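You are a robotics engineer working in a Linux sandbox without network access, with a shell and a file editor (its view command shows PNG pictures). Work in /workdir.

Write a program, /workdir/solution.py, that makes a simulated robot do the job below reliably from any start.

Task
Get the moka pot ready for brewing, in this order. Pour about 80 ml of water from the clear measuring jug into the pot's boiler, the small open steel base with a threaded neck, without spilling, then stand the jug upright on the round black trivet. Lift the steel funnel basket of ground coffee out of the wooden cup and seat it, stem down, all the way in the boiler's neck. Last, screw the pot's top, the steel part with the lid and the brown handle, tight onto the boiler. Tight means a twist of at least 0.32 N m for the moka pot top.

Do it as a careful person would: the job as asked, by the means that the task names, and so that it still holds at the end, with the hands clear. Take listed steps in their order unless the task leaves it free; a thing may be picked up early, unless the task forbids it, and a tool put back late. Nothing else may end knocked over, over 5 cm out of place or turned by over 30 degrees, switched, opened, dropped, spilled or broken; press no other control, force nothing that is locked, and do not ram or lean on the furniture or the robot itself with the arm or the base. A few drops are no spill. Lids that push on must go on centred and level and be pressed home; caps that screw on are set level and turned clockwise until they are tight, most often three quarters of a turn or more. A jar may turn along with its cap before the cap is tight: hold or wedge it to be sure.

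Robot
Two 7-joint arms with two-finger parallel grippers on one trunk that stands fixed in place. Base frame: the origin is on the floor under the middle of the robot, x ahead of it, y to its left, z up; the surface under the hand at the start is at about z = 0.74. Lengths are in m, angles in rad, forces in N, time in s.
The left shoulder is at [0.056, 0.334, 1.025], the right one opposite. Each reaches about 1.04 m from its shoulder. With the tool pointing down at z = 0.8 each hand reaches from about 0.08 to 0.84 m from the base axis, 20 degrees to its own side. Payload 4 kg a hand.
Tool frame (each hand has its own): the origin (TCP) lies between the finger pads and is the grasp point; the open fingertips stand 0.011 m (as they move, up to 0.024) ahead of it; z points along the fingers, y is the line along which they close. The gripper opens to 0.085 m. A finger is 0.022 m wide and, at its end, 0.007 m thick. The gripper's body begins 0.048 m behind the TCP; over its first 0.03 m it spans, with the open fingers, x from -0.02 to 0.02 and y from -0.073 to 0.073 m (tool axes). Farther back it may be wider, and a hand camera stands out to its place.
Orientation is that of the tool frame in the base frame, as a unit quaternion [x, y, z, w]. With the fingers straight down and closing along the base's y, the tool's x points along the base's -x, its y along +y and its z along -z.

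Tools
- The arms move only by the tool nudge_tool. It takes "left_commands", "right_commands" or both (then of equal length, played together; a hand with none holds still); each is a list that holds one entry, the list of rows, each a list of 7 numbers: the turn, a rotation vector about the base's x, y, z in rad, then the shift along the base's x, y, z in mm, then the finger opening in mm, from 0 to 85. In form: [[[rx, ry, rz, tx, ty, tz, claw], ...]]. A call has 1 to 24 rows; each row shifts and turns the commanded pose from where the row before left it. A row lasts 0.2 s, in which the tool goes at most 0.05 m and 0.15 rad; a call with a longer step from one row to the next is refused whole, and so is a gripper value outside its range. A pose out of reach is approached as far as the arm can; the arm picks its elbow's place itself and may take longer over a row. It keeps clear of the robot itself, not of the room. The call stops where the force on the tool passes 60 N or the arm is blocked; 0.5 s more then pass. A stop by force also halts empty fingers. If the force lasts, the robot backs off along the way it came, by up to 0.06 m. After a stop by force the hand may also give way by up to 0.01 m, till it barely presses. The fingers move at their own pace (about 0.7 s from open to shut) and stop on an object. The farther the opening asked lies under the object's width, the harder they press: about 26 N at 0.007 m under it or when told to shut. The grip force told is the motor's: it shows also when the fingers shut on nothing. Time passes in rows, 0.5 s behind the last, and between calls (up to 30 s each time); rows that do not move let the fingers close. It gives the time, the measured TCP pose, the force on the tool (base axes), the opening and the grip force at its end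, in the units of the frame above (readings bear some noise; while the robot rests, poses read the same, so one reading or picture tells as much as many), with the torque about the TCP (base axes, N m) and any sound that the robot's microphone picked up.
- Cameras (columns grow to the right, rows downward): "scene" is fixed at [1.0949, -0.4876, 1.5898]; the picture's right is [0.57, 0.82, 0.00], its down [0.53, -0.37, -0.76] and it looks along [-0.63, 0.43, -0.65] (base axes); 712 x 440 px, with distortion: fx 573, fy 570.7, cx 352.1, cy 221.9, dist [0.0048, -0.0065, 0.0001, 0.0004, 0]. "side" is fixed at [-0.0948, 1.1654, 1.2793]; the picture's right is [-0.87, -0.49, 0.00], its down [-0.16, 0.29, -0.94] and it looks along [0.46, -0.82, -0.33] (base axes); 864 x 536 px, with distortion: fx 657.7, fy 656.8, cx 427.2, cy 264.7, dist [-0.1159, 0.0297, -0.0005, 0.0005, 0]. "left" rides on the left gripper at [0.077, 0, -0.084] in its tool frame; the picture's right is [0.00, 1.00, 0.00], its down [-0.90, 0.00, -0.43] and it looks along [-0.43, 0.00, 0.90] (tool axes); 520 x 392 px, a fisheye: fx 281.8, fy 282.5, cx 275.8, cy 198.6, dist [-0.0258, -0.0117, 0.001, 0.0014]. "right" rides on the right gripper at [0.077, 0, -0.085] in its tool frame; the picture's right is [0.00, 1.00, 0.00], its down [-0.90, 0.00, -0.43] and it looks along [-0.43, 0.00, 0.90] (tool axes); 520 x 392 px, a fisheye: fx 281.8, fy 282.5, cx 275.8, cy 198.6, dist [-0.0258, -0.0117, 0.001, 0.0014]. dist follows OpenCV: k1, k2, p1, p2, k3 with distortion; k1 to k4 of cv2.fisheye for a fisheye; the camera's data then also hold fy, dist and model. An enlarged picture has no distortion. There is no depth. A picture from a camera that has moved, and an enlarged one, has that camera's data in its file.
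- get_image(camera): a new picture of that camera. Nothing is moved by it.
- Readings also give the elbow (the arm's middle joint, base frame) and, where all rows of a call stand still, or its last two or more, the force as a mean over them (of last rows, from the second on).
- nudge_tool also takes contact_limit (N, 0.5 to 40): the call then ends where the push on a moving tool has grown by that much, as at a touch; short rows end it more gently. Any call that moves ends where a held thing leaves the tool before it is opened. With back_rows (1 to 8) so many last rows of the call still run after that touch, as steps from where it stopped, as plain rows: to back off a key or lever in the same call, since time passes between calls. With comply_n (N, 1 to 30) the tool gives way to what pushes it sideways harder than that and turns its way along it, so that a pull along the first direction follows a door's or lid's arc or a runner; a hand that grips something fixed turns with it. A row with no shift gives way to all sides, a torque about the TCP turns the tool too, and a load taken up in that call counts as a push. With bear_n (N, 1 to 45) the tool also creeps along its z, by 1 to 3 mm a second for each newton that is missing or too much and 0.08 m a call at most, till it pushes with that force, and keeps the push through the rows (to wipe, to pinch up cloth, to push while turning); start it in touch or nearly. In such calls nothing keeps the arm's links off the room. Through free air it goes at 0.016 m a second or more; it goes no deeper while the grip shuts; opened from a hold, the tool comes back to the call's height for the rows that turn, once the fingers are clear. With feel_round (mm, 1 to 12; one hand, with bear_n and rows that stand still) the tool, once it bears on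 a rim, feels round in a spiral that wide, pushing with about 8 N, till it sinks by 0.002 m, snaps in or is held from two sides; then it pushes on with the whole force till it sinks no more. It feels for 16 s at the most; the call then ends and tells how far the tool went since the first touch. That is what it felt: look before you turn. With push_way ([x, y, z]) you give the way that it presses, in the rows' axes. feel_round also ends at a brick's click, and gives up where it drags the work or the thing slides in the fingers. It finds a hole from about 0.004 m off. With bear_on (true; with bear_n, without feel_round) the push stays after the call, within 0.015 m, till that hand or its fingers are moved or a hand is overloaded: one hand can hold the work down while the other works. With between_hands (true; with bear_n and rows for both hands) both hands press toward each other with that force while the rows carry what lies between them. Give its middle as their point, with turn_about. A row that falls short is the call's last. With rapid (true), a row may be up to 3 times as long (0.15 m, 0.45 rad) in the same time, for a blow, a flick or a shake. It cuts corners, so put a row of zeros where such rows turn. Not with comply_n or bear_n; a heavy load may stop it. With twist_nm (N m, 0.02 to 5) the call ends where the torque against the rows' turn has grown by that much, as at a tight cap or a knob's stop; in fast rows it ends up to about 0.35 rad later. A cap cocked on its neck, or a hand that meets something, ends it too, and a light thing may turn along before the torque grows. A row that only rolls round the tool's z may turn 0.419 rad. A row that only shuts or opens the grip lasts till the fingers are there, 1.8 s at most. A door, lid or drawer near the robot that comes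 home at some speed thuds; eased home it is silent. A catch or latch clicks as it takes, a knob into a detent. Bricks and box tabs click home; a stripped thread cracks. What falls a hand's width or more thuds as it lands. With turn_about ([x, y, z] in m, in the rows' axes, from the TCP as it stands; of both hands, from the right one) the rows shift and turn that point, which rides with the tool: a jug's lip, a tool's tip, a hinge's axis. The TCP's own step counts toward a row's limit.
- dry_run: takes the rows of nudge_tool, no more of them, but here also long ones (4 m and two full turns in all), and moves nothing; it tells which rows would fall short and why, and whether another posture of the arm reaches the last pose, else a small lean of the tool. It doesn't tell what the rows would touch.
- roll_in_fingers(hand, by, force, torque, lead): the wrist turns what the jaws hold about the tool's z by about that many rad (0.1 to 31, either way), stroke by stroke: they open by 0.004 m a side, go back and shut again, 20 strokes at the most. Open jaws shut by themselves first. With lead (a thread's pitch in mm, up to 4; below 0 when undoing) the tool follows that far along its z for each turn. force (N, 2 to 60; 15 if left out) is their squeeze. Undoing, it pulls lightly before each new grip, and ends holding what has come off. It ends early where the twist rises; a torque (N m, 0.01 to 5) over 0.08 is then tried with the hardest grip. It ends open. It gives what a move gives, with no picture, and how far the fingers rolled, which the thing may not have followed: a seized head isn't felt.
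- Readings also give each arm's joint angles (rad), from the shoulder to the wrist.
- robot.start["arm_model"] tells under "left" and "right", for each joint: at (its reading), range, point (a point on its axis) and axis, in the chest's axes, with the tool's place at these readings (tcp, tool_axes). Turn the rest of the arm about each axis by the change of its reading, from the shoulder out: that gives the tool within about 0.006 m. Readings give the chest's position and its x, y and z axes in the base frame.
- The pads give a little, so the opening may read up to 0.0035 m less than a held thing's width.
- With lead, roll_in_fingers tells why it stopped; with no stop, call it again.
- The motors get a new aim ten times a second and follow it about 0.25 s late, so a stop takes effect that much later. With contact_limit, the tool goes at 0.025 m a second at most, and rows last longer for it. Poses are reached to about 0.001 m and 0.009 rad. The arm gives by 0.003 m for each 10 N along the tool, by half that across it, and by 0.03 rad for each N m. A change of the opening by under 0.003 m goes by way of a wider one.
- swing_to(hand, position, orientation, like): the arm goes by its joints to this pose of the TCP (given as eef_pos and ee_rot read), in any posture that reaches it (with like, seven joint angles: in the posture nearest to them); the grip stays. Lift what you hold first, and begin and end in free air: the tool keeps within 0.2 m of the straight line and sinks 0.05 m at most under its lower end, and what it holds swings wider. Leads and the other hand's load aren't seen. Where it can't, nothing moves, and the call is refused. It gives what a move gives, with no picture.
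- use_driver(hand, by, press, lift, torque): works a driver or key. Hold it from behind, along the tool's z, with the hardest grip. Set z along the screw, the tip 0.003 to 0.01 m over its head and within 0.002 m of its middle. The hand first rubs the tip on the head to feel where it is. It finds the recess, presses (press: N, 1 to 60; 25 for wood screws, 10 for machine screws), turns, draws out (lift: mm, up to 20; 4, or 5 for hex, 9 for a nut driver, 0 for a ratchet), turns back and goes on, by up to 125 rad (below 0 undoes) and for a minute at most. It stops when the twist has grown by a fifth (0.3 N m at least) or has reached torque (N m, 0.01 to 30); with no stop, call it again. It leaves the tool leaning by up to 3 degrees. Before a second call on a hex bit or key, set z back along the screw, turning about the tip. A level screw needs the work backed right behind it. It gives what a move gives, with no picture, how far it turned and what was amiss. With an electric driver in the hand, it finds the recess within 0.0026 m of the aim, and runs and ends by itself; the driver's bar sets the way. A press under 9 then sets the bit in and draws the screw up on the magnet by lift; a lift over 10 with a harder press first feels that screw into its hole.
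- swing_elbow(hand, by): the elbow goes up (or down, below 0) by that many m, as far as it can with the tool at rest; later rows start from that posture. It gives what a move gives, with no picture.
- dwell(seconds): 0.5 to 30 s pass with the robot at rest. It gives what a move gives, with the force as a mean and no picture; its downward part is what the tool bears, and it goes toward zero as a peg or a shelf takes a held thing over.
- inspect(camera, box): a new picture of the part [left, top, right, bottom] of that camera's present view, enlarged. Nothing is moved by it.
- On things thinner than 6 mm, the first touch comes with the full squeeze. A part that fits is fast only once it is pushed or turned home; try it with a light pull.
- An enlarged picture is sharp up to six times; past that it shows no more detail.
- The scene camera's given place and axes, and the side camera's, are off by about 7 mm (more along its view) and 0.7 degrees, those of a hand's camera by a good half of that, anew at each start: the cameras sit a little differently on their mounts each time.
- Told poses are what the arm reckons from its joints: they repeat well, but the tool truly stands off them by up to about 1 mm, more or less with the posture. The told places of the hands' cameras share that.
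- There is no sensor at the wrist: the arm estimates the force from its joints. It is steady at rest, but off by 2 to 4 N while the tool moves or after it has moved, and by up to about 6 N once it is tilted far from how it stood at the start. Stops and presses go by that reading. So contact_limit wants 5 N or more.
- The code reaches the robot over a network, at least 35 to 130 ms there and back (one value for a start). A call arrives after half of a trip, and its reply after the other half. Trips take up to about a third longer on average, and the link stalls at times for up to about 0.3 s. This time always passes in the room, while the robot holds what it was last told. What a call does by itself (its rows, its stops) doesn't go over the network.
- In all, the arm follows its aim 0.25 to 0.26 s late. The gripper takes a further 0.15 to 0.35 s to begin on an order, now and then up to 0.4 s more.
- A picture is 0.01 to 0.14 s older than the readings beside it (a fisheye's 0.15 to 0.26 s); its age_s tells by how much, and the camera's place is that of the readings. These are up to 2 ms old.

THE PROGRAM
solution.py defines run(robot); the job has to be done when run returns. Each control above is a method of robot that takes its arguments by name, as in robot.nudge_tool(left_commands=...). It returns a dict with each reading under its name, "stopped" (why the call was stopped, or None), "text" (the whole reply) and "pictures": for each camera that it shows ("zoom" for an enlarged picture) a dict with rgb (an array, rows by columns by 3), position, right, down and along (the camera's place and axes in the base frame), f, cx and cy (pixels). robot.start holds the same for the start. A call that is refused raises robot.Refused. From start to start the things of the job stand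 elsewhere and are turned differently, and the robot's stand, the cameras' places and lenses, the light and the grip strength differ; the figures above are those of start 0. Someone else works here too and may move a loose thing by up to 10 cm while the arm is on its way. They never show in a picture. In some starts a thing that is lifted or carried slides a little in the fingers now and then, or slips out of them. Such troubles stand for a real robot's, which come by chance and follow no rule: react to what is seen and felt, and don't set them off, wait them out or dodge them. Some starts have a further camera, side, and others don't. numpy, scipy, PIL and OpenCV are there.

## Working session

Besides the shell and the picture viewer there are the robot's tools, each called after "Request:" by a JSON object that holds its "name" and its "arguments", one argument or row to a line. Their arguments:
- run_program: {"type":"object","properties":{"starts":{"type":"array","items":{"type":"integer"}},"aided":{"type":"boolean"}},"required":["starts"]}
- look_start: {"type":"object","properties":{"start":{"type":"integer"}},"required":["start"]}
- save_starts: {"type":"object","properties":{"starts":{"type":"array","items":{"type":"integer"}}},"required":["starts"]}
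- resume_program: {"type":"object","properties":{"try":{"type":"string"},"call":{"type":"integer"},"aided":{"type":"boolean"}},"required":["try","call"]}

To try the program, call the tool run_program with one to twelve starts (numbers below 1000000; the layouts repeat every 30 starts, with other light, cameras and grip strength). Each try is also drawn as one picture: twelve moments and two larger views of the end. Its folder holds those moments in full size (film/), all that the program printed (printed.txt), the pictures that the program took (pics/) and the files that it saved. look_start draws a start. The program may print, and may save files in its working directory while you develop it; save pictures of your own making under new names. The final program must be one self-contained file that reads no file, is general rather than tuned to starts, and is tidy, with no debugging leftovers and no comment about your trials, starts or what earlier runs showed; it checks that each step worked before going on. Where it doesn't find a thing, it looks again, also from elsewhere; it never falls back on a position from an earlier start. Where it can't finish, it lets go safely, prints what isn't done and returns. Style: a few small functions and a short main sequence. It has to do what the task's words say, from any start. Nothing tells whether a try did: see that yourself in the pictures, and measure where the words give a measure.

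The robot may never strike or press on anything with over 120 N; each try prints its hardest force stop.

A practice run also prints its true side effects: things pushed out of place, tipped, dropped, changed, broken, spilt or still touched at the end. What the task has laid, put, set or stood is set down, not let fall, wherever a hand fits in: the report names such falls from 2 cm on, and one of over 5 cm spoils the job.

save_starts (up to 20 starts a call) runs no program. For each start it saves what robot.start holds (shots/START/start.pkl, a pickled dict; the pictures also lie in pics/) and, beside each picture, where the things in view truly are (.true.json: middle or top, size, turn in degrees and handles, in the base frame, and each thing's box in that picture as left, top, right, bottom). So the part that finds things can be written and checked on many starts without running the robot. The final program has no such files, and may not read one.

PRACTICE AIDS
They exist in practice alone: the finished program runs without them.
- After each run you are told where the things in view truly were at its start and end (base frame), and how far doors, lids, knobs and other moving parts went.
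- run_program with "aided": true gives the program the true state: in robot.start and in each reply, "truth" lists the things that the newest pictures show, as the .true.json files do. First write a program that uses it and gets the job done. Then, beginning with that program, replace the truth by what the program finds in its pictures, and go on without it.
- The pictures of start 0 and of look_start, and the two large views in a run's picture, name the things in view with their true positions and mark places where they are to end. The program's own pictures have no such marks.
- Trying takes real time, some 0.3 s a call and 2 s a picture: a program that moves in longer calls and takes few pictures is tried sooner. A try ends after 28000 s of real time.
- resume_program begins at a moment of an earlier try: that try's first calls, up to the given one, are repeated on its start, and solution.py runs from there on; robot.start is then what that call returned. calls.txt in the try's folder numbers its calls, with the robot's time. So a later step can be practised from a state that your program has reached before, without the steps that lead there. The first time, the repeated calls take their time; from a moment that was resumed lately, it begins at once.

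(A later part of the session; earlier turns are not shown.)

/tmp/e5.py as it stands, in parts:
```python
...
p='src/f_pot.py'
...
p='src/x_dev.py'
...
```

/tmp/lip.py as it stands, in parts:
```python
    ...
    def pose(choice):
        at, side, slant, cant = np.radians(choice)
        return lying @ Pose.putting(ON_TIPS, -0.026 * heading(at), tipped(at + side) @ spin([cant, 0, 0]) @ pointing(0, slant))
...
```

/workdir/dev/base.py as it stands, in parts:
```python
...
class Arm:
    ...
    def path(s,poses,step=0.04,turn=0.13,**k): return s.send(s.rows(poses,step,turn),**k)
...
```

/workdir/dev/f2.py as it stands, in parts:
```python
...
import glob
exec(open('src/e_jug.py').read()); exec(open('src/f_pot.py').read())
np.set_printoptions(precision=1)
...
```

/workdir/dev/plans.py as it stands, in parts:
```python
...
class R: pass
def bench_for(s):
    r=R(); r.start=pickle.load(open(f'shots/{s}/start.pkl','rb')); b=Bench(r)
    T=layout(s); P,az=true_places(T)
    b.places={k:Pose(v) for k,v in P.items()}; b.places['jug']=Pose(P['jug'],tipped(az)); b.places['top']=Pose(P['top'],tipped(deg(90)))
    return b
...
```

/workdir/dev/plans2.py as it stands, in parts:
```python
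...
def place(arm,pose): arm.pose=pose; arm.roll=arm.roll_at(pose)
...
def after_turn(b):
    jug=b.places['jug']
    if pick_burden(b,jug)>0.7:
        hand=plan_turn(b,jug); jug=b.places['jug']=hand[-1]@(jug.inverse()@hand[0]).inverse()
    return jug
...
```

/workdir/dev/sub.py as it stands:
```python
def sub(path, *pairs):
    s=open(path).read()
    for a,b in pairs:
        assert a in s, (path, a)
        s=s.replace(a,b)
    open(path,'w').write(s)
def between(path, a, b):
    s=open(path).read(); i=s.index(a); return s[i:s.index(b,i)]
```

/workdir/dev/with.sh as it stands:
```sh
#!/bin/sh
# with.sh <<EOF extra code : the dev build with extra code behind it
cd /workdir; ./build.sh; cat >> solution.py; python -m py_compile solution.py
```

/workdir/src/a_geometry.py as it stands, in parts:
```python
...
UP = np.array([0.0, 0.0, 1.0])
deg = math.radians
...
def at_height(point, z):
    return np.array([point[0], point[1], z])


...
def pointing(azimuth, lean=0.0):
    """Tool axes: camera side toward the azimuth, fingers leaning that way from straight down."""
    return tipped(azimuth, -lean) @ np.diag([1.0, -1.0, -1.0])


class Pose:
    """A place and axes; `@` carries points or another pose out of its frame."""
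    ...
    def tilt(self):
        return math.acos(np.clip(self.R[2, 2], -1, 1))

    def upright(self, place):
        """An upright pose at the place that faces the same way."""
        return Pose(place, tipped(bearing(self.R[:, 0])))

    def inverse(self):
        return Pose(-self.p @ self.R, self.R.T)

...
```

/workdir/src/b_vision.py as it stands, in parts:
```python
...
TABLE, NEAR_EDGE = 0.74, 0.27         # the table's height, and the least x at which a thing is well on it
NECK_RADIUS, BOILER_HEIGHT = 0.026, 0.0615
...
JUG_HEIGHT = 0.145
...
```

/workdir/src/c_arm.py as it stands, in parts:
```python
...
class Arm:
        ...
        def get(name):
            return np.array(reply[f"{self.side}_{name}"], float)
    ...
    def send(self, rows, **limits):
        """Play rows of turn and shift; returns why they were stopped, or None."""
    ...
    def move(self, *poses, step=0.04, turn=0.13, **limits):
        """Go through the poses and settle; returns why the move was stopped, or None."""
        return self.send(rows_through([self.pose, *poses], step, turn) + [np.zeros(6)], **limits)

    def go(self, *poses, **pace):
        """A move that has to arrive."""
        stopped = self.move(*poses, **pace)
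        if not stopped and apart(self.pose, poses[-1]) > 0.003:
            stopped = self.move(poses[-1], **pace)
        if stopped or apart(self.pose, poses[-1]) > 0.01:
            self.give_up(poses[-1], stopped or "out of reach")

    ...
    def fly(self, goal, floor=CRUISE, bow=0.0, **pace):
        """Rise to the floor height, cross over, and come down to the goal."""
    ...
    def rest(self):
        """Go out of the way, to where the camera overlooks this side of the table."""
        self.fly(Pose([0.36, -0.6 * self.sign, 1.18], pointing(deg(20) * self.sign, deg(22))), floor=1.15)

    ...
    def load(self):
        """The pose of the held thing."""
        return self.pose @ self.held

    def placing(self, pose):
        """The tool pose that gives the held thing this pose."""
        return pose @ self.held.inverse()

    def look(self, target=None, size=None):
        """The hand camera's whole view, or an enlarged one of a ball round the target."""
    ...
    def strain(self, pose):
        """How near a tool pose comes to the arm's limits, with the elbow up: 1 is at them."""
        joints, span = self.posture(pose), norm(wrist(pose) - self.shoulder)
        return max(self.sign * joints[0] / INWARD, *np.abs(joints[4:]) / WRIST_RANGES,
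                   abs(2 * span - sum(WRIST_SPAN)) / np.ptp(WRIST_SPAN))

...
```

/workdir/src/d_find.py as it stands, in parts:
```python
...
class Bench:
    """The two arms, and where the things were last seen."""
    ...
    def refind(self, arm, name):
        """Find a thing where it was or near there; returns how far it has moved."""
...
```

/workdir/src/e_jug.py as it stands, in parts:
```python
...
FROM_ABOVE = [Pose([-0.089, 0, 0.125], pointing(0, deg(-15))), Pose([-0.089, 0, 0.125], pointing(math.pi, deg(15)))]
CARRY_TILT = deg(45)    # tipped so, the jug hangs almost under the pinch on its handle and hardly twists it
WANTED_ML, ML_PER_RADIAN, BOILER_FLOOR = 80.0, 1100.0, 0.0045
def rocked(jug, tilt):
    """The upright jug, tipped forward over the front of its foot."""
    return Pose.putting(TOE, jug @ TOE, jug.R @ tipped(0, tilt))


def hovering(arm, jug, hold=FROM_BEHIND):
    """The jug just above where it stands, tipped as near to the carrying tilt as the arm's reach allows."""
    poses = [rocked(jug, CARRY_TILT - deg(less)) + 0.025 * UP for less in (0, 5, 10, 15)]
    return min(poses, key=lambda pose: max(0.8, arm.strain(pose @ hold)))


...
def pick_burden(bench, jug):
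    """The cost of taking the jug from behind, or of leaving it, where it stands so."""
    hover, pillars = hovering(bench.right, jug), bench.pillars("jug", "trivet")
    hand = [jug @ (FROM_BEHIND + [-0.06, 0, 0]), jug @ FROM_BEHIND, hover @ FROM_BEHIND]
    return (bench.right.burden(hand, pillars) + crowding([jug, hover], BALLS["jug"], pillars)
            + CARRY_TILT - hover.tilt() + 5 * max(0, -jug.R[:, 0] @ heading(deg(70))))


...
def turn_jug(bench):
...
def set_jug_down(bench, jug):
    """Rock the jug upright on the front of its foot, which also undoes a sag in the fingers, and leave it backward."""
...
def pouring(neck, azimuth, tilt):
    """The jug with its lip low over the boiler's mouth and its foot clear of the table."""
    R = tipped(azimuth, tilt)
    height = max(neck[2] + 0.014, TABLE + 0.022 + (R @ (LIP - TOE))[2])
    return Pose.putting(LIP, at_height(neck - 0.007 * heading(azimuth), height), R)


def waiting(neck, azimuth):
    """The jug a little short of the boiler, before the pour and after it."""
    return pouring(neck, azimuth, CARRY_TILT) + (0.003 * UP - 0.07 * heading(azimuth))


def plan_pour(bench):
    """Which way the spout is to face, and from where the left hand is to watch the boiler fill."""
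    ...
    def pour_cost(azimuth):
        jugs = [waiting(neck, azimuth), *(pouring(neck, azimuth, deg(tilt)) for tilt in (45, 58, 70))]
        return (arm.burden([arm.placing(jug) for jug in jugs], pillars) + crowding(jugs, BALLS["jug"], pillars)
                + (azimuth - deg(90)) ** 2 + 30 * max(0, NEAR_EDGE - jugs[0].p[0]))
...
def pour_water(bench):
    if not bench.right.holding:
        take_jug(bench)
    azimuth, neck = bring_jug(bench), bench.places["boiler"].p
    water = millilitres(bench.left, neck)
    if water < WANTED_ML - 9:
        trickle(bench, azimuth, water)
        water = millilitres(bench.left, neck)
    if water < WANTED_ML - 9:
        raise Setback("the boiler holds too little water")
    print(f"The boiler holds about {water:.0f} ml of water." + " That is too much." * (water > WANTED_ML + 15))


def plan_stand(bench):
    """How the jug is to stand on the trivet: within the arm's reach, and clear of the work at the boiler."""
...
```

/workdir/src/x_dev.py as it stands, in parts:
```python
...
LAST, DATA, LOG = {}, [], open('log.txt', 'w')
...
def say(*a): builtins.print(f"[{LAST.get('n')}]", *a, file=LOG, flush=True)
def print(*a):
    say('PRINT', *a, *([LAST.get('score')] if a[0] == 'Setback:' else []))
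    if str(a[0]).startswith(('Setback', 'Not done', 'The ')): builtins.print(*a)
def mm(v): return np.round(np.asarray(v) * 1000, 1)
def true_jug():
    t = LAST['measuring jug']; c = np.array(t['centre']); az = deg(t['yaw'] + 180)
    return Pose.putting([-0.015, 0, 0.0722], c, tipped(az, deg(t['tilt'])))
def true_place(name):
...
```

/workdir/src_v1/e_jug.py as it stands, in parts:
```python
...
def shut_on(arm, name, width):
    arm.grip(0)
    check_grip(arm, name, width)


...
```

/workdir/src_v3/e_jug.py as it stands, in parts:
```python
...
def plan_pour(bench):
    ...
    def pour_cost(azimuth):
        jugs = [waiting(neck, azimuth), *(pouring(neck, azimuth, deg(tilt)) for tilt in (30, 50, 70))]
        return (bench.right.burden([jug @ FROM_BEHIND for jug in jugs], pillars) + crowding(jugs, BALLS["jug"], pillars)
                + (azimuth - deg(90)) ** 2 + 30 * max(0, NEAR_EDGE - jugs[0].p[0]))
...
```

View /tmp/m.png

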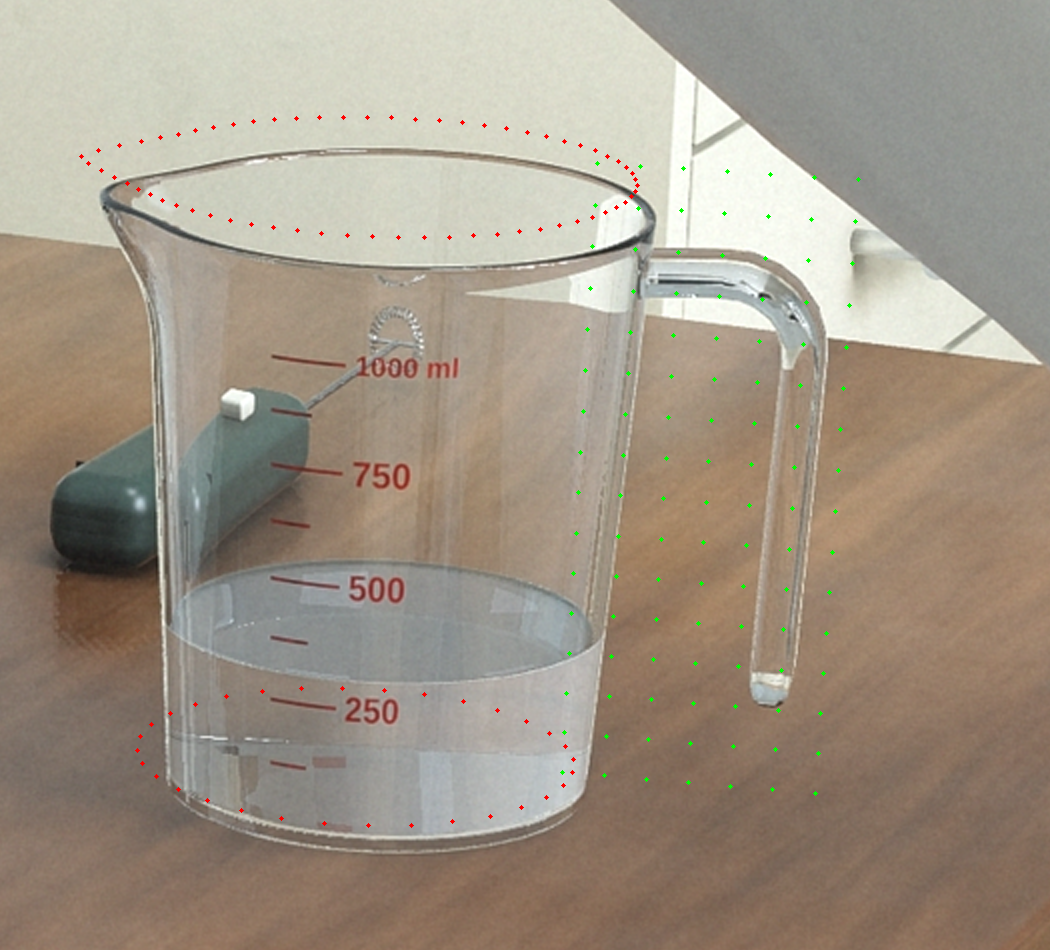

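```bash
cd /workdir && grep -v "\] fly\|  ml\|hand same" runs/036_start303/log.txt | sed -n '/step True clock 1[0-9][0-9]/,$p' | cut -c1-170 | head -64; echo; grep -v "\] fly\|  ml\|hand same" runs/035_start32/log.txt | tail -32 | cut -c1-170; grep -n "CARRY_TILT =" runs/03[0356]_start32/solution.py runs/033_start70/solution.py | cut -c1-150;  grep -n "^FROM_BEHIND =" runs/03[0356]_start32/solution.py runs/033_start70/solution.py | cut -c1-150
```

```text
[60] ==== step True clock 118.0 wall 154
[62] confirm r jug True [0.74, 0.79, 0.92] err [ 1.5 -0.1 -1.9] 91 [ 0.356 -0.272]
[73] confirm r jug True [0.67, 0.86, 0.89] err [ 1.  -0.4  1.1] 110 [ 0.357 -0.271]
[79] jug in hand NEW 0 [0.64] sag 13.2 [ 1.8 -0.5 -0.6] tilt 43.3 true 43 lip err [-0.6 -0.   1. ] used [-0.6 -0.   1. ]
[82] confirm l boiler True [0.69] err [ 0.7 -0.9  0. ] 0 [0.397 0.151]
[84] carry r [0.931 0.   ] [ 0.397 -0.099  0.931] strain 0.88 [-0.1  0.6  0.   2.2 -1.3  1.1  2.7] [-0.5  0.6 -0.6  2.2 -1.1  0.8  2.5] t 167.0
[86] confirm l boiler True [0.69] err [ 0.7 -1.4  0. ] 0 [0.397 0.151]
[90] jug in hand NEW 1 [0.71, 0.48] sag 17.1 [1.8 0.8 0.9] tilt 53.5 true 54 lip err [1.5 0.3 1.9] used [1.5 0.3 1.9]
[145] PRINT The boiler holds about 85 ml of water.
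[145] ==== step True clock 199.3 wall 1055
[150] carry r [0.93 0.  ] [ 0.396 -0.099  0.933] strain 0.91 [-0.1  0.6  0.   2.2 -1.3  1.2  2.8] [-0.3  0.6 -0.3  2.2 -1.2  1.   2.7] t 208.9
[152] confirm l trivet True [0.72] err [ 1.5 -1.4  0. ] 0 [0.298 0.362]
[155] carry r [0.983 0.12 ] [0.297 0.342 0.947] strain 0.62 [ 1.   0.7  0.   1.8  1.  -0.6 -0.6] [ 0.9  0.7 -0.3  1.8 -2.3  0.5  2.7] t 216.7
[156] sure trivet 0.49 [0.6 1.4 0. ]
[157] PRINT Setback: the jug has slid far in the fingers [0.02, 0.44, 0.53]
[162] carry r [0.996 0.   ] [0.297 0.484 0.947] strain 0.69 [ 1.1  1.   0.   1.4  0.7 -0.7 -0.4] [ 1.1  1.  -0.1  1.4 -2.5  0.7  2.8] t 223.0
[163]   ! STOPPED right nudge_tool stopped in row 24 (right hand): touch
[164]   ! STOPPED right nudge_tool stopped in row 10 (right hand): the arm was blocked (forearm on something outside)
[164]   > ['the right forearm leant on something, up to 60 N', 'hardest press of base, trunk or arm so far: 60 N']
[165]   > ['the right forearm leant on something, up to 9 N', 'hardest press of base, trunk or arm so far: 60 N']
[166]   > ['the right forearm leant on something, up to 12 N', 'hardest press of base, trunk or arm so far: 60 N']
[167]   ! STOPPED right nudge_tool stopped in row 3 (right hand): the arm was blocked
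[167]   > ['the right forearm leant on something, up to 21 N', 'hardest press of base, trunk or arm so far: 60 N']
[168]   > ['hardest press of base, trunk or arm so far: 60 N']
[169]   > ['hardest press of base, trunk or arm so far: 60 N']
[170]   > ['hardest press of base, trunk or arm so far: 60 N']
[171]   > ['hardest press of base, trunk or arm so far: 60 N']
[172]   > ['hardest press of base, trunk or arm so far: 60 N']
[173]   > ['hardest press of base, trunk or arm so far: 60 N']
[174] confirm r jug False [0.08, 0.0, 0.32] err [ 0.3 28.1 -7.3]  [0.297 0.506]
[176] confirm r jug False [0.08, 0.13, 0.29] err [ 0.3 28.1 -7.3]  [0.297 0.506]
[177]   > ['hardest press of base, trunk or arm so far: 60 N']
[179] confirm r jug False [0.26, 0.18, 0.26] err [-3.7 28.1 -7.3]  [0.293 0.506]
[180]   > ['hardest press of base, trunk or arm so far: 60 N']
[182]   > ['hardest press of base, trunk or arm so far: 60 N']
[184] confirm r jug True [0.52, 0.49, 0.68] err [ 0.2 21.7 -7.1] 91 [0.297 0.499]
[185]   > ['hardest press of base, trunk or arm so far: 60 N']
[186]   > ['hardest press of base, trunk or arm so far: 60 N']
[187]   > ['hardest press of base, trunk or arm so far: 60 N']
[188]   > ['hardest press of base, trunk or arm so far: 60 N']
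[189]   > ['hardest press of base, trunk or arm so far: 60 N']
[190]   > ['hardest press of base, trunk or arm so far: 60 N']
[191] PRINT Setback: the jug has slid far in the fingers [0.32, 0.39, 0.49]
[192]   > ['hardest press of base, trunk or arm so far: 60 N']
[193]   > ['hardest press of base, trunk or arm so far: 60 N']
[196]   > ['hardest press of base, trunk or arm so far: 60 N']
[196] carry r [0.916 0.   ] [0.255 0.488 0.916] strain 0.74 [ 1.2  1.   0.   1.3  1.1 -0.4 -0.8] [ 1.2  1.  -0.1  1.3 -2.1  0.3  2.4] t 280.8
[197]   > ['hardest press of base, trunk or arm so far: 60 N']
[198]   > ['hardest press of base, trunk or arm so far: 60 N']
[199]   > ['hardest press of base, trunk or arm so far: 60 N']
[200]   > ['hardest press of base, trunk or arm so far: 60 N']
[201]   > ['hardest press of base, trunk or arm so far: 60 N']
[202]   > ['hardest press of base, trunk or arm so far: 60 N']
[203]   > ['hardest press of base, trunk or arm so far: 60 N']
[204]   > ['hardest press of base, trunk or arm so far: 60 N']
[205]   > ['hardest press of base, trunk or arm so far: 60 N']
[206]   > ['hardest press of base, trunk or arm so far: 60 N']
[207] confirm r jug True [0.55, 0.72, 0.77] err [-0.3  0.7  1.4] 91 [0.253 0.513]
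[208]   > ['hardest press of base, trunk or arm so far: 60 N']
[209]   > ['hardest press of base, trunk or arm so far: 60 N']
[210]   > ['hardest press of base, trunk or arm so far: 60 N']
[211]   > ['hardest press of base, trunk or arm so far: 60 N']
[212] jug in hand NEW 0 [0.77] sag 7.8 [-1.3  0.9 -1. ] tilt 37.7 true 38 lip err [-0.2  0.9  1.9] used [-0.2  0.9  1.9]
[214]   ! STOPPED right nudge_tool stopped in row 7 (right hand): the held thing left the tool

[153] jug in hand NEW 1 0.49 sag 15.9 [-1.1  0.5 -3.3] tilt 57.4 true 54 lip err [-0.1 -3.2 -5.6] used [-0.1 -3.2 -5.6]
[159] PRINT Setback: cannot make out the jug in the hand [0.31, 0.11]
[162] jug in hand NEW 0 0.36 sag 15.4 [-7.7 -0.3  1.2] tilt 29.7 true 30 lip err [-0.   6.  -1.8] used [-0.   6.  -1.8]
[166] confirm l boiler True [0.58] err [0.3 2.3 0. ] 0 [0.536 0.127]
[168] carry r [0.953 0.   ] [ 0.514 -0.129  0.938] strain 0.82 [-0.1  0.7  0.   1.9 -1.2  1.2  2.5] [-0.3  0.7 -0.3  1.9 -1.1  1.   2.4] t 275.5
[169] PRINT Setback: cannot make out the jug in the hand [0.19, 0.04]
[174] carry r [0.937 0.   ] [ 0.473 -0.165  0.938] strain 0.85 [-0.2  0.6  0.   2.  -1.2  1.2  2.6] [-0.4  0.7 -0.3  2.  -1.1  1.1  2.5] t 280.6
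[183] confirm r jug True [0.42, 0.23, 0.82] err [-0.3  1.1 -2.4] 84 [ 0.474 -0.143]
[194] confirm r jug True [0.52, 0.63, 0.69] err [-0.1  2.  -0.8] 56 [ 0.473 -0.141]
[201] PRINT Setback: the jug has slid far in the fingers [0.07, 0.72]
[206]   ! STOPPED right nudge_tool stopped in row 14 (right hand): the held thing left the tool
[206] PRINT Setback: the right hand does not get where it should (stopped in row 14 (right hand): the held thing left the tool; the commanded pose is now the measured one
[214] confirm r jug True [0.48, 0.32, 0.83] err [ 1.7  0.8 -6. ] 50 [ 0.438 -0.274]
[219] confirm r jug True [0.43, 0.21, 0.93] err [ 0.4  1.2 -4.1] 49 [ 0.437 -0.274]
[230] confirm r jug True [0.56, 0.77, 0.82] err [-0.7  1.4 -0.1] 100 [ 0.437 -0.272]
[240] confirm l boiler True [0.58] err [0.4 2.3 0. ] 0 [0.536 0.127]
[242] carry r [0.932 0.   ] [ 0.514 -0.123  0.933] strain 0.72 [-0.   0.6  0.   1.8 -1.   1.   2.2] [-0.3  0.6 -0.4  1.8 -0.8  0.9  2.1] t 418.5
[243] jug in hand NEW 0 0.33 sag 0.1 [-8.7  2.2  4.2] tilt 30.2 true 31 lip err [ 2.9  7.4 -7. ] used [ 2.9  7.4 -7. ]
[244] confirm l boiler True [0.58] err [0.3 1.6 0. ] 0 [0.536 0.127]
[249] PRINT Setback: cannot make out the jug in the hand [0.32, 0.08]
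[256] confirm l boiler True [0.58] err [0.  2.1 0. ] 0 [0.536 0.127]
[258] carry r [0.938 0.   ] [ 0.511 -0.129  0.941] strain 0.71 [-0.   0.5  0.   1.8 -1.   1.   2.2] [-0.3  0.6 -0.4  1.8 -0.8  0.9  2.1] t 433.9
[260] confirm l boiler True [0.58] err [0.3 1.6 0. ] 0 [0.536 0.127]
[265] PRINT Setback: cannot make out the jug in the hand [0.34, 0.09]
[272] confirm l boiler True [0.58] err [0.1 2.6 0. ] 0 [0.536 0.128]
[274] carry r [0.938 0.   ] [ 0.511 -0.128  0.941] strain 0.71 [-0.   0.5  0.   1.8 -1.   1.   2.2] [-0.3  0.6 -0.4  1.8 -0.8  0.9  2.1] t 449.4
[276] confirm l boiler True [0.57] err [0.1 2.1 0. ] 0 [0.536 0.127]
[281] PRINT Setback: cannot make out the jug in the hand [0.34, 0.09]
[281] ==== step False clock 457.8 wall 1016
[288] carry r [0.938 0.12 ] [ 0.477 -0.085  0.941] strain 0.72 [ 0.1  0.5  0.   1.9 -1.1  0.9  2.2] [-0.2  0.5 -0.4  1.9 -0.9  0.8  2. ] t 467.0
[294] PRINT Not done: pouring the water, standing the jug on the trivet, putting the funnel into the boiler, seating the funnel, screwing the top on
[294] spent {'nudge_tool': array([148.    , 625.8814]), 'swing_to': array([ 38.    , 176.5124]), 'get_image': array([4.    , 8.4381]), 'inspect': array([ 89.    , 213.088
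runs/035_start32/solution.py:697:CARRY_TILT = deg(30)    # tipped forward, the jug's weight twists the pinch on its handle less
runs/036_start32/solution.py:701:CARRY_TILT = deg(30)    # tipped forward, the jug's weight twists the pinch on its handle less
runs/035_start32/solution.py:695:FROM_BEHIND = Pose([-0.096, 0, 0.108], pointing(0, deg(75)))        # the tool in the jug's frame
runs/036_start32/solution.py:699:FROM_BEHIND = Pose([-0.096, 0, 0.108], pointing(0, deg(75)))        # the tool in the jug's frame
```

```bash
cd /workdir && for d in runs/052_* runs/045_*; do echo "$(basename $d) $(grep 'confirm r jug True' $d/log.txt | sed 's/.*\] \(-\?[0-9]*\) \(\[.*\]\)$/\1 \2/' | tr '\n' ' ' | tr -s ' ' | cut -c1-100) slides $(grep -c 'jug in hand NEW' $d/log.txt)"; done; sed -n 40,50p runs/052_start323/log.txt | cut -c1-150
```

```text
052_start322 -137 [ 0.369 -0.405] -136 [ 0.367 -0.399] 80 [ 0.365 -0.397]  slides 1
052_start323 101 [ 0.467 -0.436] 101 [ 0.461 -0.431] 70 [ 0.461 -0.429]  slides 1
052_start324 -20 [ 0.379 -0.211] -20 [ 0.375 -0.209] 109 [ 0.377 -0.207]  slides 0
052_start325 157 [ 0.385 -0.453] 158 [ 0.378 -0.453] 69 [ 0.379 -0.453]  slides 0
052_start326 -3 [ 0.408 -0.362] -4 [ 0.406 -0.365] -3 [ 0.405 -0.365] 90 [ 0.407 -0.365]  slides 0
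052_start327 -138 [ 0.424 -0.363] -137 [ 0.419 -0.365] 90 [ 0.417 -0.366]  slides 0
052_start328 38 [ 0.42 -0.444] 39 [ 0.42 -0.442] 39 [ 0.42 -0.441] 70 [ 0.42 -0.443]  slides 1
052_start329 -158 [ 0.423 -0.227] -159 [ 0.42 -0.229] -158 [ 0.42 -0.229] 101 [ 0.419 -0.23 ]  slides 2
052_start330 13 [ 0.49 -0.35] 14 [ 0.49 -0.351] 80 [ 0.49 -0.353] 82 [ 0.494 -0.34 ] 80 [ 0.493 -0.339]  slides 1
052_start331 81 [ 0.403 -0.351] 81 [ 0.398 -0.356] 80 [ 0.435 -0.389]  slides 0
052_start333 91 [ 0.356 -0.268] 91 [ 0.356 -0.272] 91 [ 0.357 -0.272] 112 [ 0.357 -0.272]  slides 0
052_start340 -132 [ 0.342 -0.406] -132 [ 0.345 -0.408] 80 [ 0.346 -0.406]  slides 0
045_start304 -9 [ 0.392 -0.152] -10 [ 0.393 -0.149] 119 [ 0.36 -0.182] 90 [0.32 0.403]  slides 1
045_start312 4 [ 0.491 -0.378] 5 [ 0.489 -0.378] 29 [ 0.54 -0.38] 61 [0.45 0.372]  slides 0
045_start313 127 [ 0.48 -0.444] 126 [ 0.478 -0.443] 70 [ 0.478 -0.442] 90 [0.464 0.228]  slides 0
045_start314 115 [ 0.373 -0.269] 116 [ 0.371 -0.27 ] 110 [ 0.372 -0.269] 75 [0.337 0.523]  slides 2
045_start315 -154 [ 0.435 -0.461] -154 [ 0.435 -0.46 ] 71 [ 0.434 -0.46 ] 89 [0.416 0.225]  slides 1
045_start316 -3 [ 0.475 -0.326] -2 [ 0.479 -0.327] 79 [ 0.479 -0.328] 54 [0.579 0.426]  slides 1
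045_start317 174 [ 0.381 -0.256] 174 [ 0.381 -0.26 ] 109 [ 0.381 -0.26 ] 65 [0.439 0.481]  slides 0
045_start318 -102 [ 0.323 -0.389] -103 [ 0.324 -0.382] 95 [ 0.325 -0.383] 95 [0.345 0.201]  slides 2
045_start319 -51 [ 0.394 -0.503] -51 [ 0.392 -0.497] 58 [ 0.395 -0.498] 99 [0.358 0.274]  slides 1
045_start32 8 [ 0.464 -0.144] 8 [ 0.458 -0.145] 113 [ 0.46 -0.143] 89 [0.38 0.112]  slides 2
045_start320 170 [ 0.396 -0.271] 170 [ 0.397 -0.275] 101 [ 0.397 -0.275] 79 [0.352 0.445]  slides 2
045_start321 -172 [ 0.357 -0.309] -172 [ 0.348 -0.31 ] 100 [ 0.348 -0.311] 69 [0.433 0.327]  slides 1
[81] jug in hand same 0 [0.78] sag 2.2 [-4.2  0.1  2.3] tilt 44.9 true 46 lip err [ 0.7  2.1 -1. ] used [ 0.3  1.9 -0.9]
[82] confirm l boiler True [0.68] err [0.4 0.2 0. ] 0 [0.396 0.039]
[83]   ml 0.0 0.88 t 165.0
[86] jug in hand same 1 [0.84, 0.84] sag 2.4 [-1.1  0.4  2.1] tilt 50.1 true 51 lip err [ 0.  -0.2  0.5] used [-0.6  1.9 -1.4]
[89] jug in hand same 1 [0.83, 0.83] sag 2.3 [-1.1  0.1  2.3] tilt 51.9 true 52 lip err [ 0.1 -0.8 -1.3] used [-0.3  1.2 -3.4]
[90]   ml 0.0 0.88 t 168.9
[93] jug in hand same 1 [0.81, 0.84] sag 2.2 [-1.1 -0.   2.6] tilt 53.5 true 54 lip err [ 0.  -0.3 -0.8] used [-0.2  1.6 -3.1]
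[94]   ml 0.0 0.87 t 170.2
[97] jug in hand same 1 [0.79, 0.82] sag 2.2 [-1.1 -0.1  2.6] tilt 54.7 true 55 lip err [ 0.5 -0.6 -0.9] used [ 0.3  1.3 -3. ]
[98]   ml 0.0 0.87 t 171.5
[101] jug in hand same 1 [0.79, 0.81] sag 2.2 [-0.8  0.1  2.7] tilt 56.5 true 57 lip err [-0.4 -0.6 -0.1] used [-0.7  1.5 -2.4]
```

```bash
cd /workdir && rm -rf src_v6 && cp -r src src_v6 && python - <<'EOF'
import sys; sys.path.insert(0,'dev')
from sub import sub
sub('src/e_jug.py',('''    print(f"The boiler holds about {water:.0f} ml of water." + " That is too much." * (water > WANTED_ML + 15))
''','''    print(f"The boiler holds about {water:.0f} ml of water{', too much' if water > WANTED_ML + 15 else ''}.")
'''))
EOF
dev/with.sh <<'EOF'

def _refind(b, arm, name):
    arm.look(b.places[name].p + UP * 0.145, 0.1); j = true_jug(); b.places[name] = j.upright(at_height(j.p, TABLE)); return 0.0
Bench.refind = _refind
def _run(robot):
    global FROM_BEHIND
    b = Bench(robot); arm = b.right; b.lost = set()
    for t in robot.start['truth']: LAST[t['name']] = t
    j = true_jug(); b.places = {'jug': j.upright(at_height(j.p, TABLE)), 'top': Pose(true_place('top'))}
    b.left.rest(); arm.opening = 50.0
    turn_jug(b)
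    for x, z, lean in ((-0.096, 0.108, 75), (-0.089, 0.128, 75), (-0.089, 0.130, 87), (-0.089, 0.128, 60), (-0.089, 0.121, 75), (-0.089, 0.124, 45)):
        FROM_BEHIND = hold = Pose([x, 0, z], pointing(0, deg(lean)))
        jug = b.places['jug']
        arm.fly(jug @ Pose([-0.1, 0, 0.24], pointing(0, deg(55))), floor=0.97); b.refind(arm, 'jug'); jug = b.places['jug']
        try:
            arm.go(jug @ (hold + [-0.05, 0, 0.07]), step=0.025)
            arm.go(jug @ (hold + [-0.04, 0, 0]), jug @ hold, step=0.005, contact_limit=12)
        except Setback as e: say('no', e); continue
        arm.shut_on('jug', arm.pose @ hold.inverse())
        arm.go(*map(arm.placing, [rocked(jug, t) for t in np.linspace(0, deg(45), 10)] + [rocked(jug, deg(45)) + 0.025 * UP]), step=0.01, turn=0.05)
        out = []
        for t in (45, 35, 25, 15, 5):
            arm.move(arm.placing(rocked(jug, deg(t)) + 0.025 * UP), step=0.01, turn=0.05)
            arm.send([np.zeros(6)] * 10); arm.look(arm.load() @ (JUG_HEIGHT * UP), 0.09)
            out.append((t, round(math.degrees(arm.load().tilt())), LAST['measuring jug']['tilt']))
        builtins.print((x, z, lean), 'w', arm.width, out, mm((true_jug().inverse() @ arm.pose).p - hold.p), 'grip', LAST.get('grip'))
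        arm.held = arm.pose.inverse() @ true_jug()
        arm.move(arm.placing(rocked(jug, deg(30)) + 0.025 * UP), step=0.01, turn=0.05)
        set_jug_down(b, jug)
EOF
```

```text
(no output)
```

Request:
{"name": "run_program", "arguments": {
  "starts": [326,325],
  "aided": true
}}

```text
start 326: the program ran to its end; ended at 355 s after 186 calls; force stops 0; side effects: none; picture: runs/053_start326/film.png
truly, at the start (base frame, m): measuring jug middle [0.39, -0.363, 0.812], turned 177.0 degrees; moka boiler middle [0.302, 0.103, 0.771], turned -14.0 degrees; trivet top [0.398, 0.481, 0.754], turned 74.0 degrees; coffee funnel basket middle [0.742, 0.154, 0.8], turned -33.0 degrees; moka boiler neck top [0.299, 0.104, 0.746], turned 113.0 degrees; moka pot lid middle [0.53, -0.1, 0.836], turned to -0.0 degrees (shut 0.0, open 112.0); moka pot top middle [0.53, -0.081, 0.787], turned -90.0 degrees; jar lid middle [0.731, 0.258, 0.863], turned 8.0 degrees; steel measuring spoon middle [0.537, -0.282, 0.743], turned 75.0 degrees; trivet middle [0.398, 0.481, 0.747], turned 74.0 degrees; coffee bean jar middle [0.731, 0.258, 0.805], turned 8.0 degrees; tall tumbler middle [0.71, -0.26, 0.798], turned -90.0 degrees; wooden grounds cup middle [0.737, 0.151, 0.778], turned -70.0 degrees
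truly, at the end (base frame, m): measuring jug middle [0.405, -0.384, 0.812], turned -91.0 degrees; moka boiler middle [0.302, 0.103, 0.771], turned -14.0 degrees; trivet top [0.398, 0.481, 0.754], turned 74.0 degrees; coffee funnel basket middle [0.742, 0.154, 0.8], turned -33.0 degrees; moka boiler neck top [0.299, 0.104, 0.746], turned 113.0 degrees; frother switch middle [0.525, -0.51, 0.769], slid to 0.0 (shut 0.0, open 0.008); battery milk frother middle [0.525, -0.499, 0.753], turned -90.0 degrees; frother whisk middle [0.525, -0.63, 0.753], turned to -0.0 degrees (shut 0.0, open 360.0); teaspoon middle [0.595, -0.39, 0.747], turned -80.0 degrees; steel measuring spoon middle [0.537, -0.282, 0.743], turned 75.0 degrees; steel milk jug middle [0.71, -0.5, 0.795], turned -130.0 degrees; espresso cup middle [0.68, -0.37, 0.768], turned -120.0 degrees; tall tumbler middle [0.71, -0.26, 0.798], turned -90.0 degrees; moka pot lid middle [0.53, -0.1, 0.836], turned to -0.0 degrees (shut 0.0, open 112.0); trivet middle [0.398, 0.481, 0.747], turned 74.0 degrees
truly, parts that move: moka pot lid turns from 0 (shut) to 112 (open) degrees: -0 at the start, -0 to -0 on the way, -0 at the end; frother switch slides from 0 (shut) to 8 (open) mm: 0 at the start, 0 to 0 on the way, 0 at the end; frother whisk turns from 0 (shut) to 360 (open) degrees: -0 at the start, -0 to -0 on the way, -0 at the end
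(-0.096, 0.108, 75) w 0.0216 [(45, 45, 45), (35, 35, 35), (25, 25, 25), (15, 15, 16), (5, 4, 18)] [-0.3  0.3 -0.9] grip None
(-0.089, 0.128, 75) w 0.0219 [(45, 45, 44), (35, 35, 34), (25, 25, 24), (15, 14, 38), (5, 5, 27)] [ 6.3  0.8 -4.2] grip None
(-0.089, 0.13, 87) w 0.0219 [(45, 45, 46), (35, 35, 36), (25, 25, 25), (15, 15, 28), (5, 5, 23)] [ 2.6  0.4 -5.9] grip None
(-0.089, 0.128, 60) w 0.0216 [(45, 45, 45), (35, 35, 34), (25, 25, 25), (15, 15, 15), (5, 4, 21)] [ 0.9  0.3 -3.4] grip None
(-0.089, 0.121, 75) w 0.0216 [(45, 45, 45), (35, 35, 35), (25, 25, 25), (15, 15, 18), (5, 5, 19)] [ 1.2  1.  -1.2] grip None
(-0.089, 0.124, 45) w 0.0216 [(45, 45, 45), (35, 35, 35), (25, 25, 25), (15, 15, 20), (5, 5, 15)] [-2.1  0.4  0.3] grip None

start 325: the program ran to its end; ended at 31 s after 12 calls; force stops 0; side effects: none; picture: runs/053_start325/film.png
truly, at the start (base frame, m): measuring jug middle [0.391, -0.459, 0.812], turned -22.0 degrees; moka boiler middle [0.44, -0.111, 0.771], turned -13.0 degrees; trivet top [0.441, 0.154, 0.754], turned -77.0 degrees; coffee funnel basket middle [0.792, 0.054, 0.8], turned -33.0 degrees; moka boiler neck top [0.437, -0.11, 0.746], turned 113.0 degrees; moka pot lid middle [0.58, -0.2, 0.836], turned to -0.0 degrees (shut 0.0, open 112.0); moka pot top middle [0.58, -0.181, 0.787], turned -90.0 degrees; steel measuring spoon middle [0.587, -0.383, 0.743], turned 75.0 degrees; trivet middle [0.441, 0.154, 0.747], turned -77.0 degrees; jar lid middle [0.781, 0.158, 0.863], turned 8.0 degrees; tall tumbler middle [0.76, -0.36, 0.798], turned -90.0 degrees
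truly, at the end (base frame, m): measuring jug middle [0.371, -0.467, 0.812], turned -110.0 degrees; moka boiler middle [0.44, -0.111, 0.771], turned -13.0 degrees; trivet top [0.441, 0.154, 0.754], turned -77.0 degrees; coffee funnel basket middle [0.792, 0.054, 0.8], turned -33.0 degrees; moka boiler neck top [0.437, -0.11, 0.746], turned 113.0 degrees; frother switch middle [0.575, -0.61, 0.769], slid to 0.0 (shut 0.0, open 0.008); battery milk frother middle [0.575, -0.599, 0.753], turned -90.0 degrees; frother whisk middle [0.575, -0.73, 0.753], turned to -0.0 degrees (shut 0.0, open 360.0); steel measuring spoon middle [0.587, -0.383, 0.743], turned 75.0 degrees; teaspoon middle [0.645, -0.49, 0.747], turned -80.0 degrees; moka pot lid middle [0.58, -0.2, 0.836], turned to -0.0 degrees (shut 0.0, open 112.0); espresso cup middle [0.73, -0.47, 0.768], turned -120.0 degrees; moka pot top middle [0.58, -0.181, 0.787], turned -90.0 degrees
truly, parts that move: moka pot lid turns from 0 (shut) to 112 (open) degrees: -0 at the start, -0 to -0 on the way, -0 at the end; frother switch slides from 0 (shut) to 8 (open) mm: 0 at the start, 0 to 0 on the way, 0 at the end; frother whisk turns from 0 (shut) to 360 (open) degrees: -0 at the start, -0 to -0 on the way, -0 at the end
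CRASH _up(goal, "the way is out of reach")
    ~~~~~~~~~~~~^^^^^^^^^^^^^^^^^^^^^^^^^^^^^^^^^
  File "solution.py", line 384, in give_up
    raise Setback(f"the {self.side} hand does not get where it should ({why})")
<run_path>.Setback: the right hand does not get where it should (the way is out of reach)
```

```bash
cd /workdir && cat dev/plans2.py; cat dev/truths.py | head -30
```

```text
from plans import *
def gap(poses,balls,pillars):
    balls,pillars=np.array(balls),np.array(pillars)
    o=np.array([p@balls[:,:3] for p in poses])[:,:,None]-pillars[:,:3]
    b=np.maximum(norm(o[...,:2],axis=-1)-pillars[:,3],0)
    return (np.hypot(b,np.maximum(o[...,2],0))-balls[:,3:]).min()*1000
def place(arm,pose): arm.pose=pose; arm.roll=arm.roll_at(pose)
def bring(b,arm,goal):
    out=[]
    def fly(goal,floor,bow,**k):
        way=[arm.pose,*arm.route(goal,floor,bow),goal]; P=b.pillars(arm.holding)
        L=norm(np.diff([p.p for p in way],axis=0),axis=1).sum()
        out.append(f'lift {floor-min(arm.pose.p[2],goal.p[2]):.2f} bow {bow:5.2f} L {L:.2f} gap {gap([p@arm.held for p in way],BALLS[arm.holding],P):3.0f}/{gap(way,BALLS["hand"],P):3.0f} s {max(map(arm.strain,way)):.2f}')
    arm.fly=fly; b.bring(arm,goal); place(arm,goal); return out[0]
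def after_turn(b):
    jug=b.places['jug']
    if pick_burden(b,jug)>0.7:
        hand=plan_turn(b,jug); jug=b.places['jug']=hand[-1]@(jug.inverse()@hand[0]).inverse()
    return jug
if __name__=='__main__':
  what=sys.argv[1]
  for s in range(30):
    b=bench_for(s); t=time.time(); R=b.right; b.places['boiler'].p[2]=TABLE+BOILER_HEIGHT; neck=b.places['boiler'].p; line=f'{s:2d} '
    jug0=jug=after_turn(b); R.holding,R.held='jug',FROM_BEHIND.inverse(); place(R,hovering(R,jug)@FROM_BEHIND)
    az=plan_pour(b)[0]; l1=bring(b,R,R.placing(waiting(neck,az)))
    if 'trivet' not in b.places: print(s,'no trivet'); continue
    st=plan_stand(b); l2=bring(b,R,R.placing(hovering(R,st)))+f' tilt {math.degrees(hovering(R,st).tilt()):.0f}'; b.places['jug']=st; R.holding=None
    if what=='jug': line+=f'az {math.degrees(bearing(jug.R[:,0])):3.0f} {pick_burden(b,jug0):.1f} pour {math.degrees(az):3.0f} {l1} | stand {math.degrees(bearing(st.R[:,0])):3.0f} {l2}'
    else:
        R.wrist_flipped=True; f=Pose(b.places['funnel'].p,tipped(deg(27),deg(12))); g=funnel_grasp(b,f); R.holding,R.held='funnel',g.inverse()@f
        place(R,levelled(R,f.p+UP*0.07,bearing(g.R[:,2]))); faz,lo=plan_funnel(b,b.places['boiler'])
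        line+=f'az {math.degrees(bearing(g.R[:,2])):3.0f}/{180-math.degrees(g.tilt()):2.0f}->{math.degrees(faz):3.0f} '+bring(b,R,lo); R.holding=None; del b.places['funnel']
        arm,other=R,b.left
        if arm.strain(over_lid(arm,neck+UP*LID_HEIGHT))>0.88: arm,other=other,arm
        def take(a):
            top=b.places['top']; gs=[top@Pose(R=tipped(z+deg(k)))@PINCH for z in (0,math.pi) for k in (0,-20,20)]
            g=min(gs,key=lambda p:abs(a.roll_at(p)-1.8)+1.5*abs(p.R[:,0]@top.R[:,1])); a.holding,a.held='top',g.inverse()@top; place(a,g+UP*0.022)
        line+=f' | {arm.side[0]} '
        if arm.strain(over_lid(arm,b.places['top'].p))>0.88:
            take(other); other.move=other.let_go=lambda *a,**k:None; res=[]
            real=b.bring; other.fly=lambda goal,*a,**k:(res.append(a),place(other,goal)); park_top(b,other,arm); line+=f'pass {b.places["top"].p[:2].round(2)} {np.round(res[0],2)} '
        take(arm); lo=top_lookout(b,arm,b.places['boiler']); r0=arm.roll; line+=bring(b,arm,lo)+f' roll {r0:.1f}>{arm.roll:.1f}'
    print(line,f'{time.time()-t:.0f}s')
import json,glob,numpy as np
def layout(s):
    T={}
    for k in (s%30,s%30+30):
        for f in glob.glob(f'/workdir/shots/{k}/pics/*.true.json'):
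            for t in json.load(open(f))['things']:
                if 'centre' in t or t['name']=='moka boiler neck': T[t['name']]=t
    return T
```

```bash
cd /workdir && cat dev/plans.py | head -30; python - <<'EOF'
import sys; sys.path.insert(0,'dev')
from sub import sub
sub('src/e_jug.py',("CARRY_TILT = deg(45)    # tipped so, the jug hangs almost under the pinch on its handle and hardly twists it","CARRY_TILT = deg(30)    # tipped so, the jug twists the pinch on its handle less, yet is far from running over"),
("for less in (0, 5, 10, 15)]","for less in (0, 4, 8)]"),
("FROM_BEHIND = Pose([-0.096, 0, 0.108], pointing(0, deg(75)))","FROM_BEHIND = Pose([-0.093, 0, 0.112], pointing(0, deg(65)))"),
("for tilt in (45, 58, 70)","for tilt in (30, 50, 70)"))
EOF
cat > /tmp/pj.py <<'EOF'
import sys; sys.path.insert(0,'dev'); import plans2; from plans2 import *
import plans
lean,tilt=float(sys.argv[1]),float(sys.argv[2])
G=pick_burden.__globals__
G['FROM_BEHIND'].R=pointing(0,deg(lean)); G['CARRY_TILT']=deg(tilt)
rows=[]
for s in range(30):
    b=bench_for(s); R=b.right; b.places['boiler'].p[2]=TABLE+BOILER_HEIGHT; neck=b.places['boiler'].p
    turned=pick_burden(b,b.places['jug'])>0.7
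    jug=after_turn(b); R.holding,R.held='jug',FROM_BEHIND.inverse(); place(R,hovering(R,jug)@FROM_BEHIND)
    s_pick=max(R.strain(jug@FROM_BEHIND),R.strain(jug@(FROM_BEHIND+[-0.06,0,0])),R.strain(R.pose))
    az=plan_pour(b)[0]; s_pour=max(R.strain(R.placing(j)) for j in [waiting(neck,az),*(pouring(neck,az,deg(t)) for t in (30,50,66))])
    if 'trivet' not in b.places: continue
    st=plan_stand(b); h=hovering(R,st)
    rows.append([s,turned,s_pick,s_pour,math.degrees(az),R.strain(st@FROM_BEHIND),R.strain(h@FROM_BEHIND),math.degrees(h.tilt())])
rows=np.array(rows); np.set_printoptions(precision=2,suppress=True,linewidth=250)
print(lean,tilt,'turned',rows[:,1].sum()); 
for k,n in ((2,'pick'),(3,'pour'),(5,'stand'),(6,'hover')): print('  ',n,np.sort(rows[:,k])[::-1][:8])
print('   tilt',np.sort(rows[:,7])[:8],'az',np.sort(rows[:,4])[[0,1,5,15,-2,-1]])
EOF
./build.sh; for a in "75 45" "75 30" "70 30" "65 30" "60 30"; do python /tmp/pj.py $a > /tmp/pj_${a// /_}.txt 2>&1 & done; wait; cat /tmp/pj_*.txt
```

```text
"""Offline check of the planners on all 30 layouts."""
import sys,pickle,time; sys.path.insert(0,'dev')
exec(''.join(open(f'src/{f}.py').read() for f in 'a_geometry b_vision c_arm d_find e_jug f_pot'.split()))
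from truths import layout
from v1 import true_places
np.set_printoptions(precision=3,suppress=True,linewidth=200)
class R: pass
def bench_for(s):
    r=R(); r.start=pickle.load(open(f'shots/{s}/start.pkl','rb')); b=Bench(r)
    T=layout(s); P,az=true_places(T)
    b.places={k:Pose(v) for k,v in P.items()}; b.places['jug']=Pose(P['jug'],tipped(az)); b.places['top']=Pose(P['top'],tipped(deg(90)))
    return b
if __name__=='__main__':
  for s in range(30):
    b=bench_for(s); t=time.time(); jug=b.places['jug']; line=f'{s:2d} jug {jug.p[:2]} az {math.degrees(bearing(jug.R[:,0])):5.0f} pick {pick_burden(b,jug):6.1f}'
    if pick_burden(b,jug)>1.0:
        hand=plan_turn(b,jug); end=hand[-1]@(jug.inverse()@hand[0]).inverse()
        line+=f' turn->{math.degrees(bearing(end.R[:,0])):4.0f} shift {norm(end.p-jug.p):.2f} cost {b.right.burden(hand,b.pillars("jug")):.1f} strain {max(map(b.right.strain,hand)):.2f} pick {pick_burden(b,end):.1f}'
    else: line+=' '*52
    az,watch=plan_pour(b); neck=b.places['boiler'].p
    hands=[pouring(neck,az,deg(k))@FROM_BEHIND for k in (30,50,70)]
    line+=f' | pour {math.degrees(az):4.0f} {b.right.burden(hands,b.pillars("jug","boiler")):.1f} watch {b.left.burden([watch],b.pillars("jug","boiler")):.1f}'
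    if 'trivet' in b.places:
        j=plan_stand(b,b.places['trivet']); line+=f' | stand {math.degrees(bearing(j.R[:,0])):4.0f} {pick_burden(b,j):.1f} {b.right.burden([waiting(j)@FROM_BEHIND]):.1f} gap {norm((j.p-neck)[:2]):.2f}'
    print(line,f'{time.time()-t:.1f}s')
60.0 30.0 turned 24.0
   pick [0.94 0.93 0.92 0.91 0.91 0.91 0.91 0.9 ]
   pour [0.83 0.78 0.77 0.76 0.76 0.76 0.76 0.75]
   stand [0.8  0.73 0.72 0.71 0.7  0.7  0.69 0.67]
   hover [0.93 0.81 0.78 0.77 0.77 0.76 0.73 0.72]
   tilt [22. 22. 22. 22. 22. 22. 26. 26.] az [75. 75. 90. 90. 95. 95.]
65.0 30.0 turned 24.0
   pick [0.94 0.93 0.92 0.92 0.92 0.91 0.91 0.91]
   pour [0.85 0.8  0.8  0.79 0.79 0.79 0.77 0.77]
   stand [0.81 0.78 0.73 0.72 0.68 0.67 0.66 0.66]
   hover [0.82 0.79 0.73 0.71 0.71 0.68 0.68 0.68]
   tilt [22. 22. 22. 22. 26. 26. 26. 30.] az [75. 80. 90. 90. 95. 95.]
70.0 30.0 turned 24.0
   pick [0.94 0.94 0.93 0.92 0.92 0.92 0.92 0.92]
   pour [0.87 0.83 0.82 0.81 0.81 0.81 0.8  0.79]
   stand [0.83 0.72 0.72 0.7  0.69 0.68 0.67 0.66]
   hover [0.74 0.74 0.73 0.71 0.7  0.7  0.69 0.68]
   tilt [22. 26. 26. 26. 26. 30. 30. 30.] az [75. 80. 90. 95. 95. 95.]
75.0 30.0 turned 24.0
   pick [0.95 0.95 0.94 0.94 0.93 0.93 0.93 0.93]
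   pour [0.88 0.85 0.84 0.83 0.83 0.83 0.82 0.81]
   stand [0.72 0.7  0.69 0.67 0.66 0.64 0.63 0.63]
   hover [0.78 0.76 0.74 0.73 0.72 0.68 0.68 0.67]
   tilt [26. 30. 30. 30. 30. 30. 30. 30.] az [ 75.  80.  90.  95. 100. 100.]
75.0 45.0 turned 24.0
   pick [0.95 0.95 0.94 0.94 0.93 0.93 0.93 0.93]
   pour [0.88 0.84 0.83 0.82 0.82 0.82 0.81 0.8 ]
   stand [0.73 0.73 0.72 0.72 0.7  0.7  0.67 0.66]
   hover [1.13 1.01 0.98 0.97 0.96 0.87 0.84 0.76]
   tilt [37. 37. 37. 37. 37. 37. 37. 37.] az [ 75.  80.  90.  95. 100. 100.]
```

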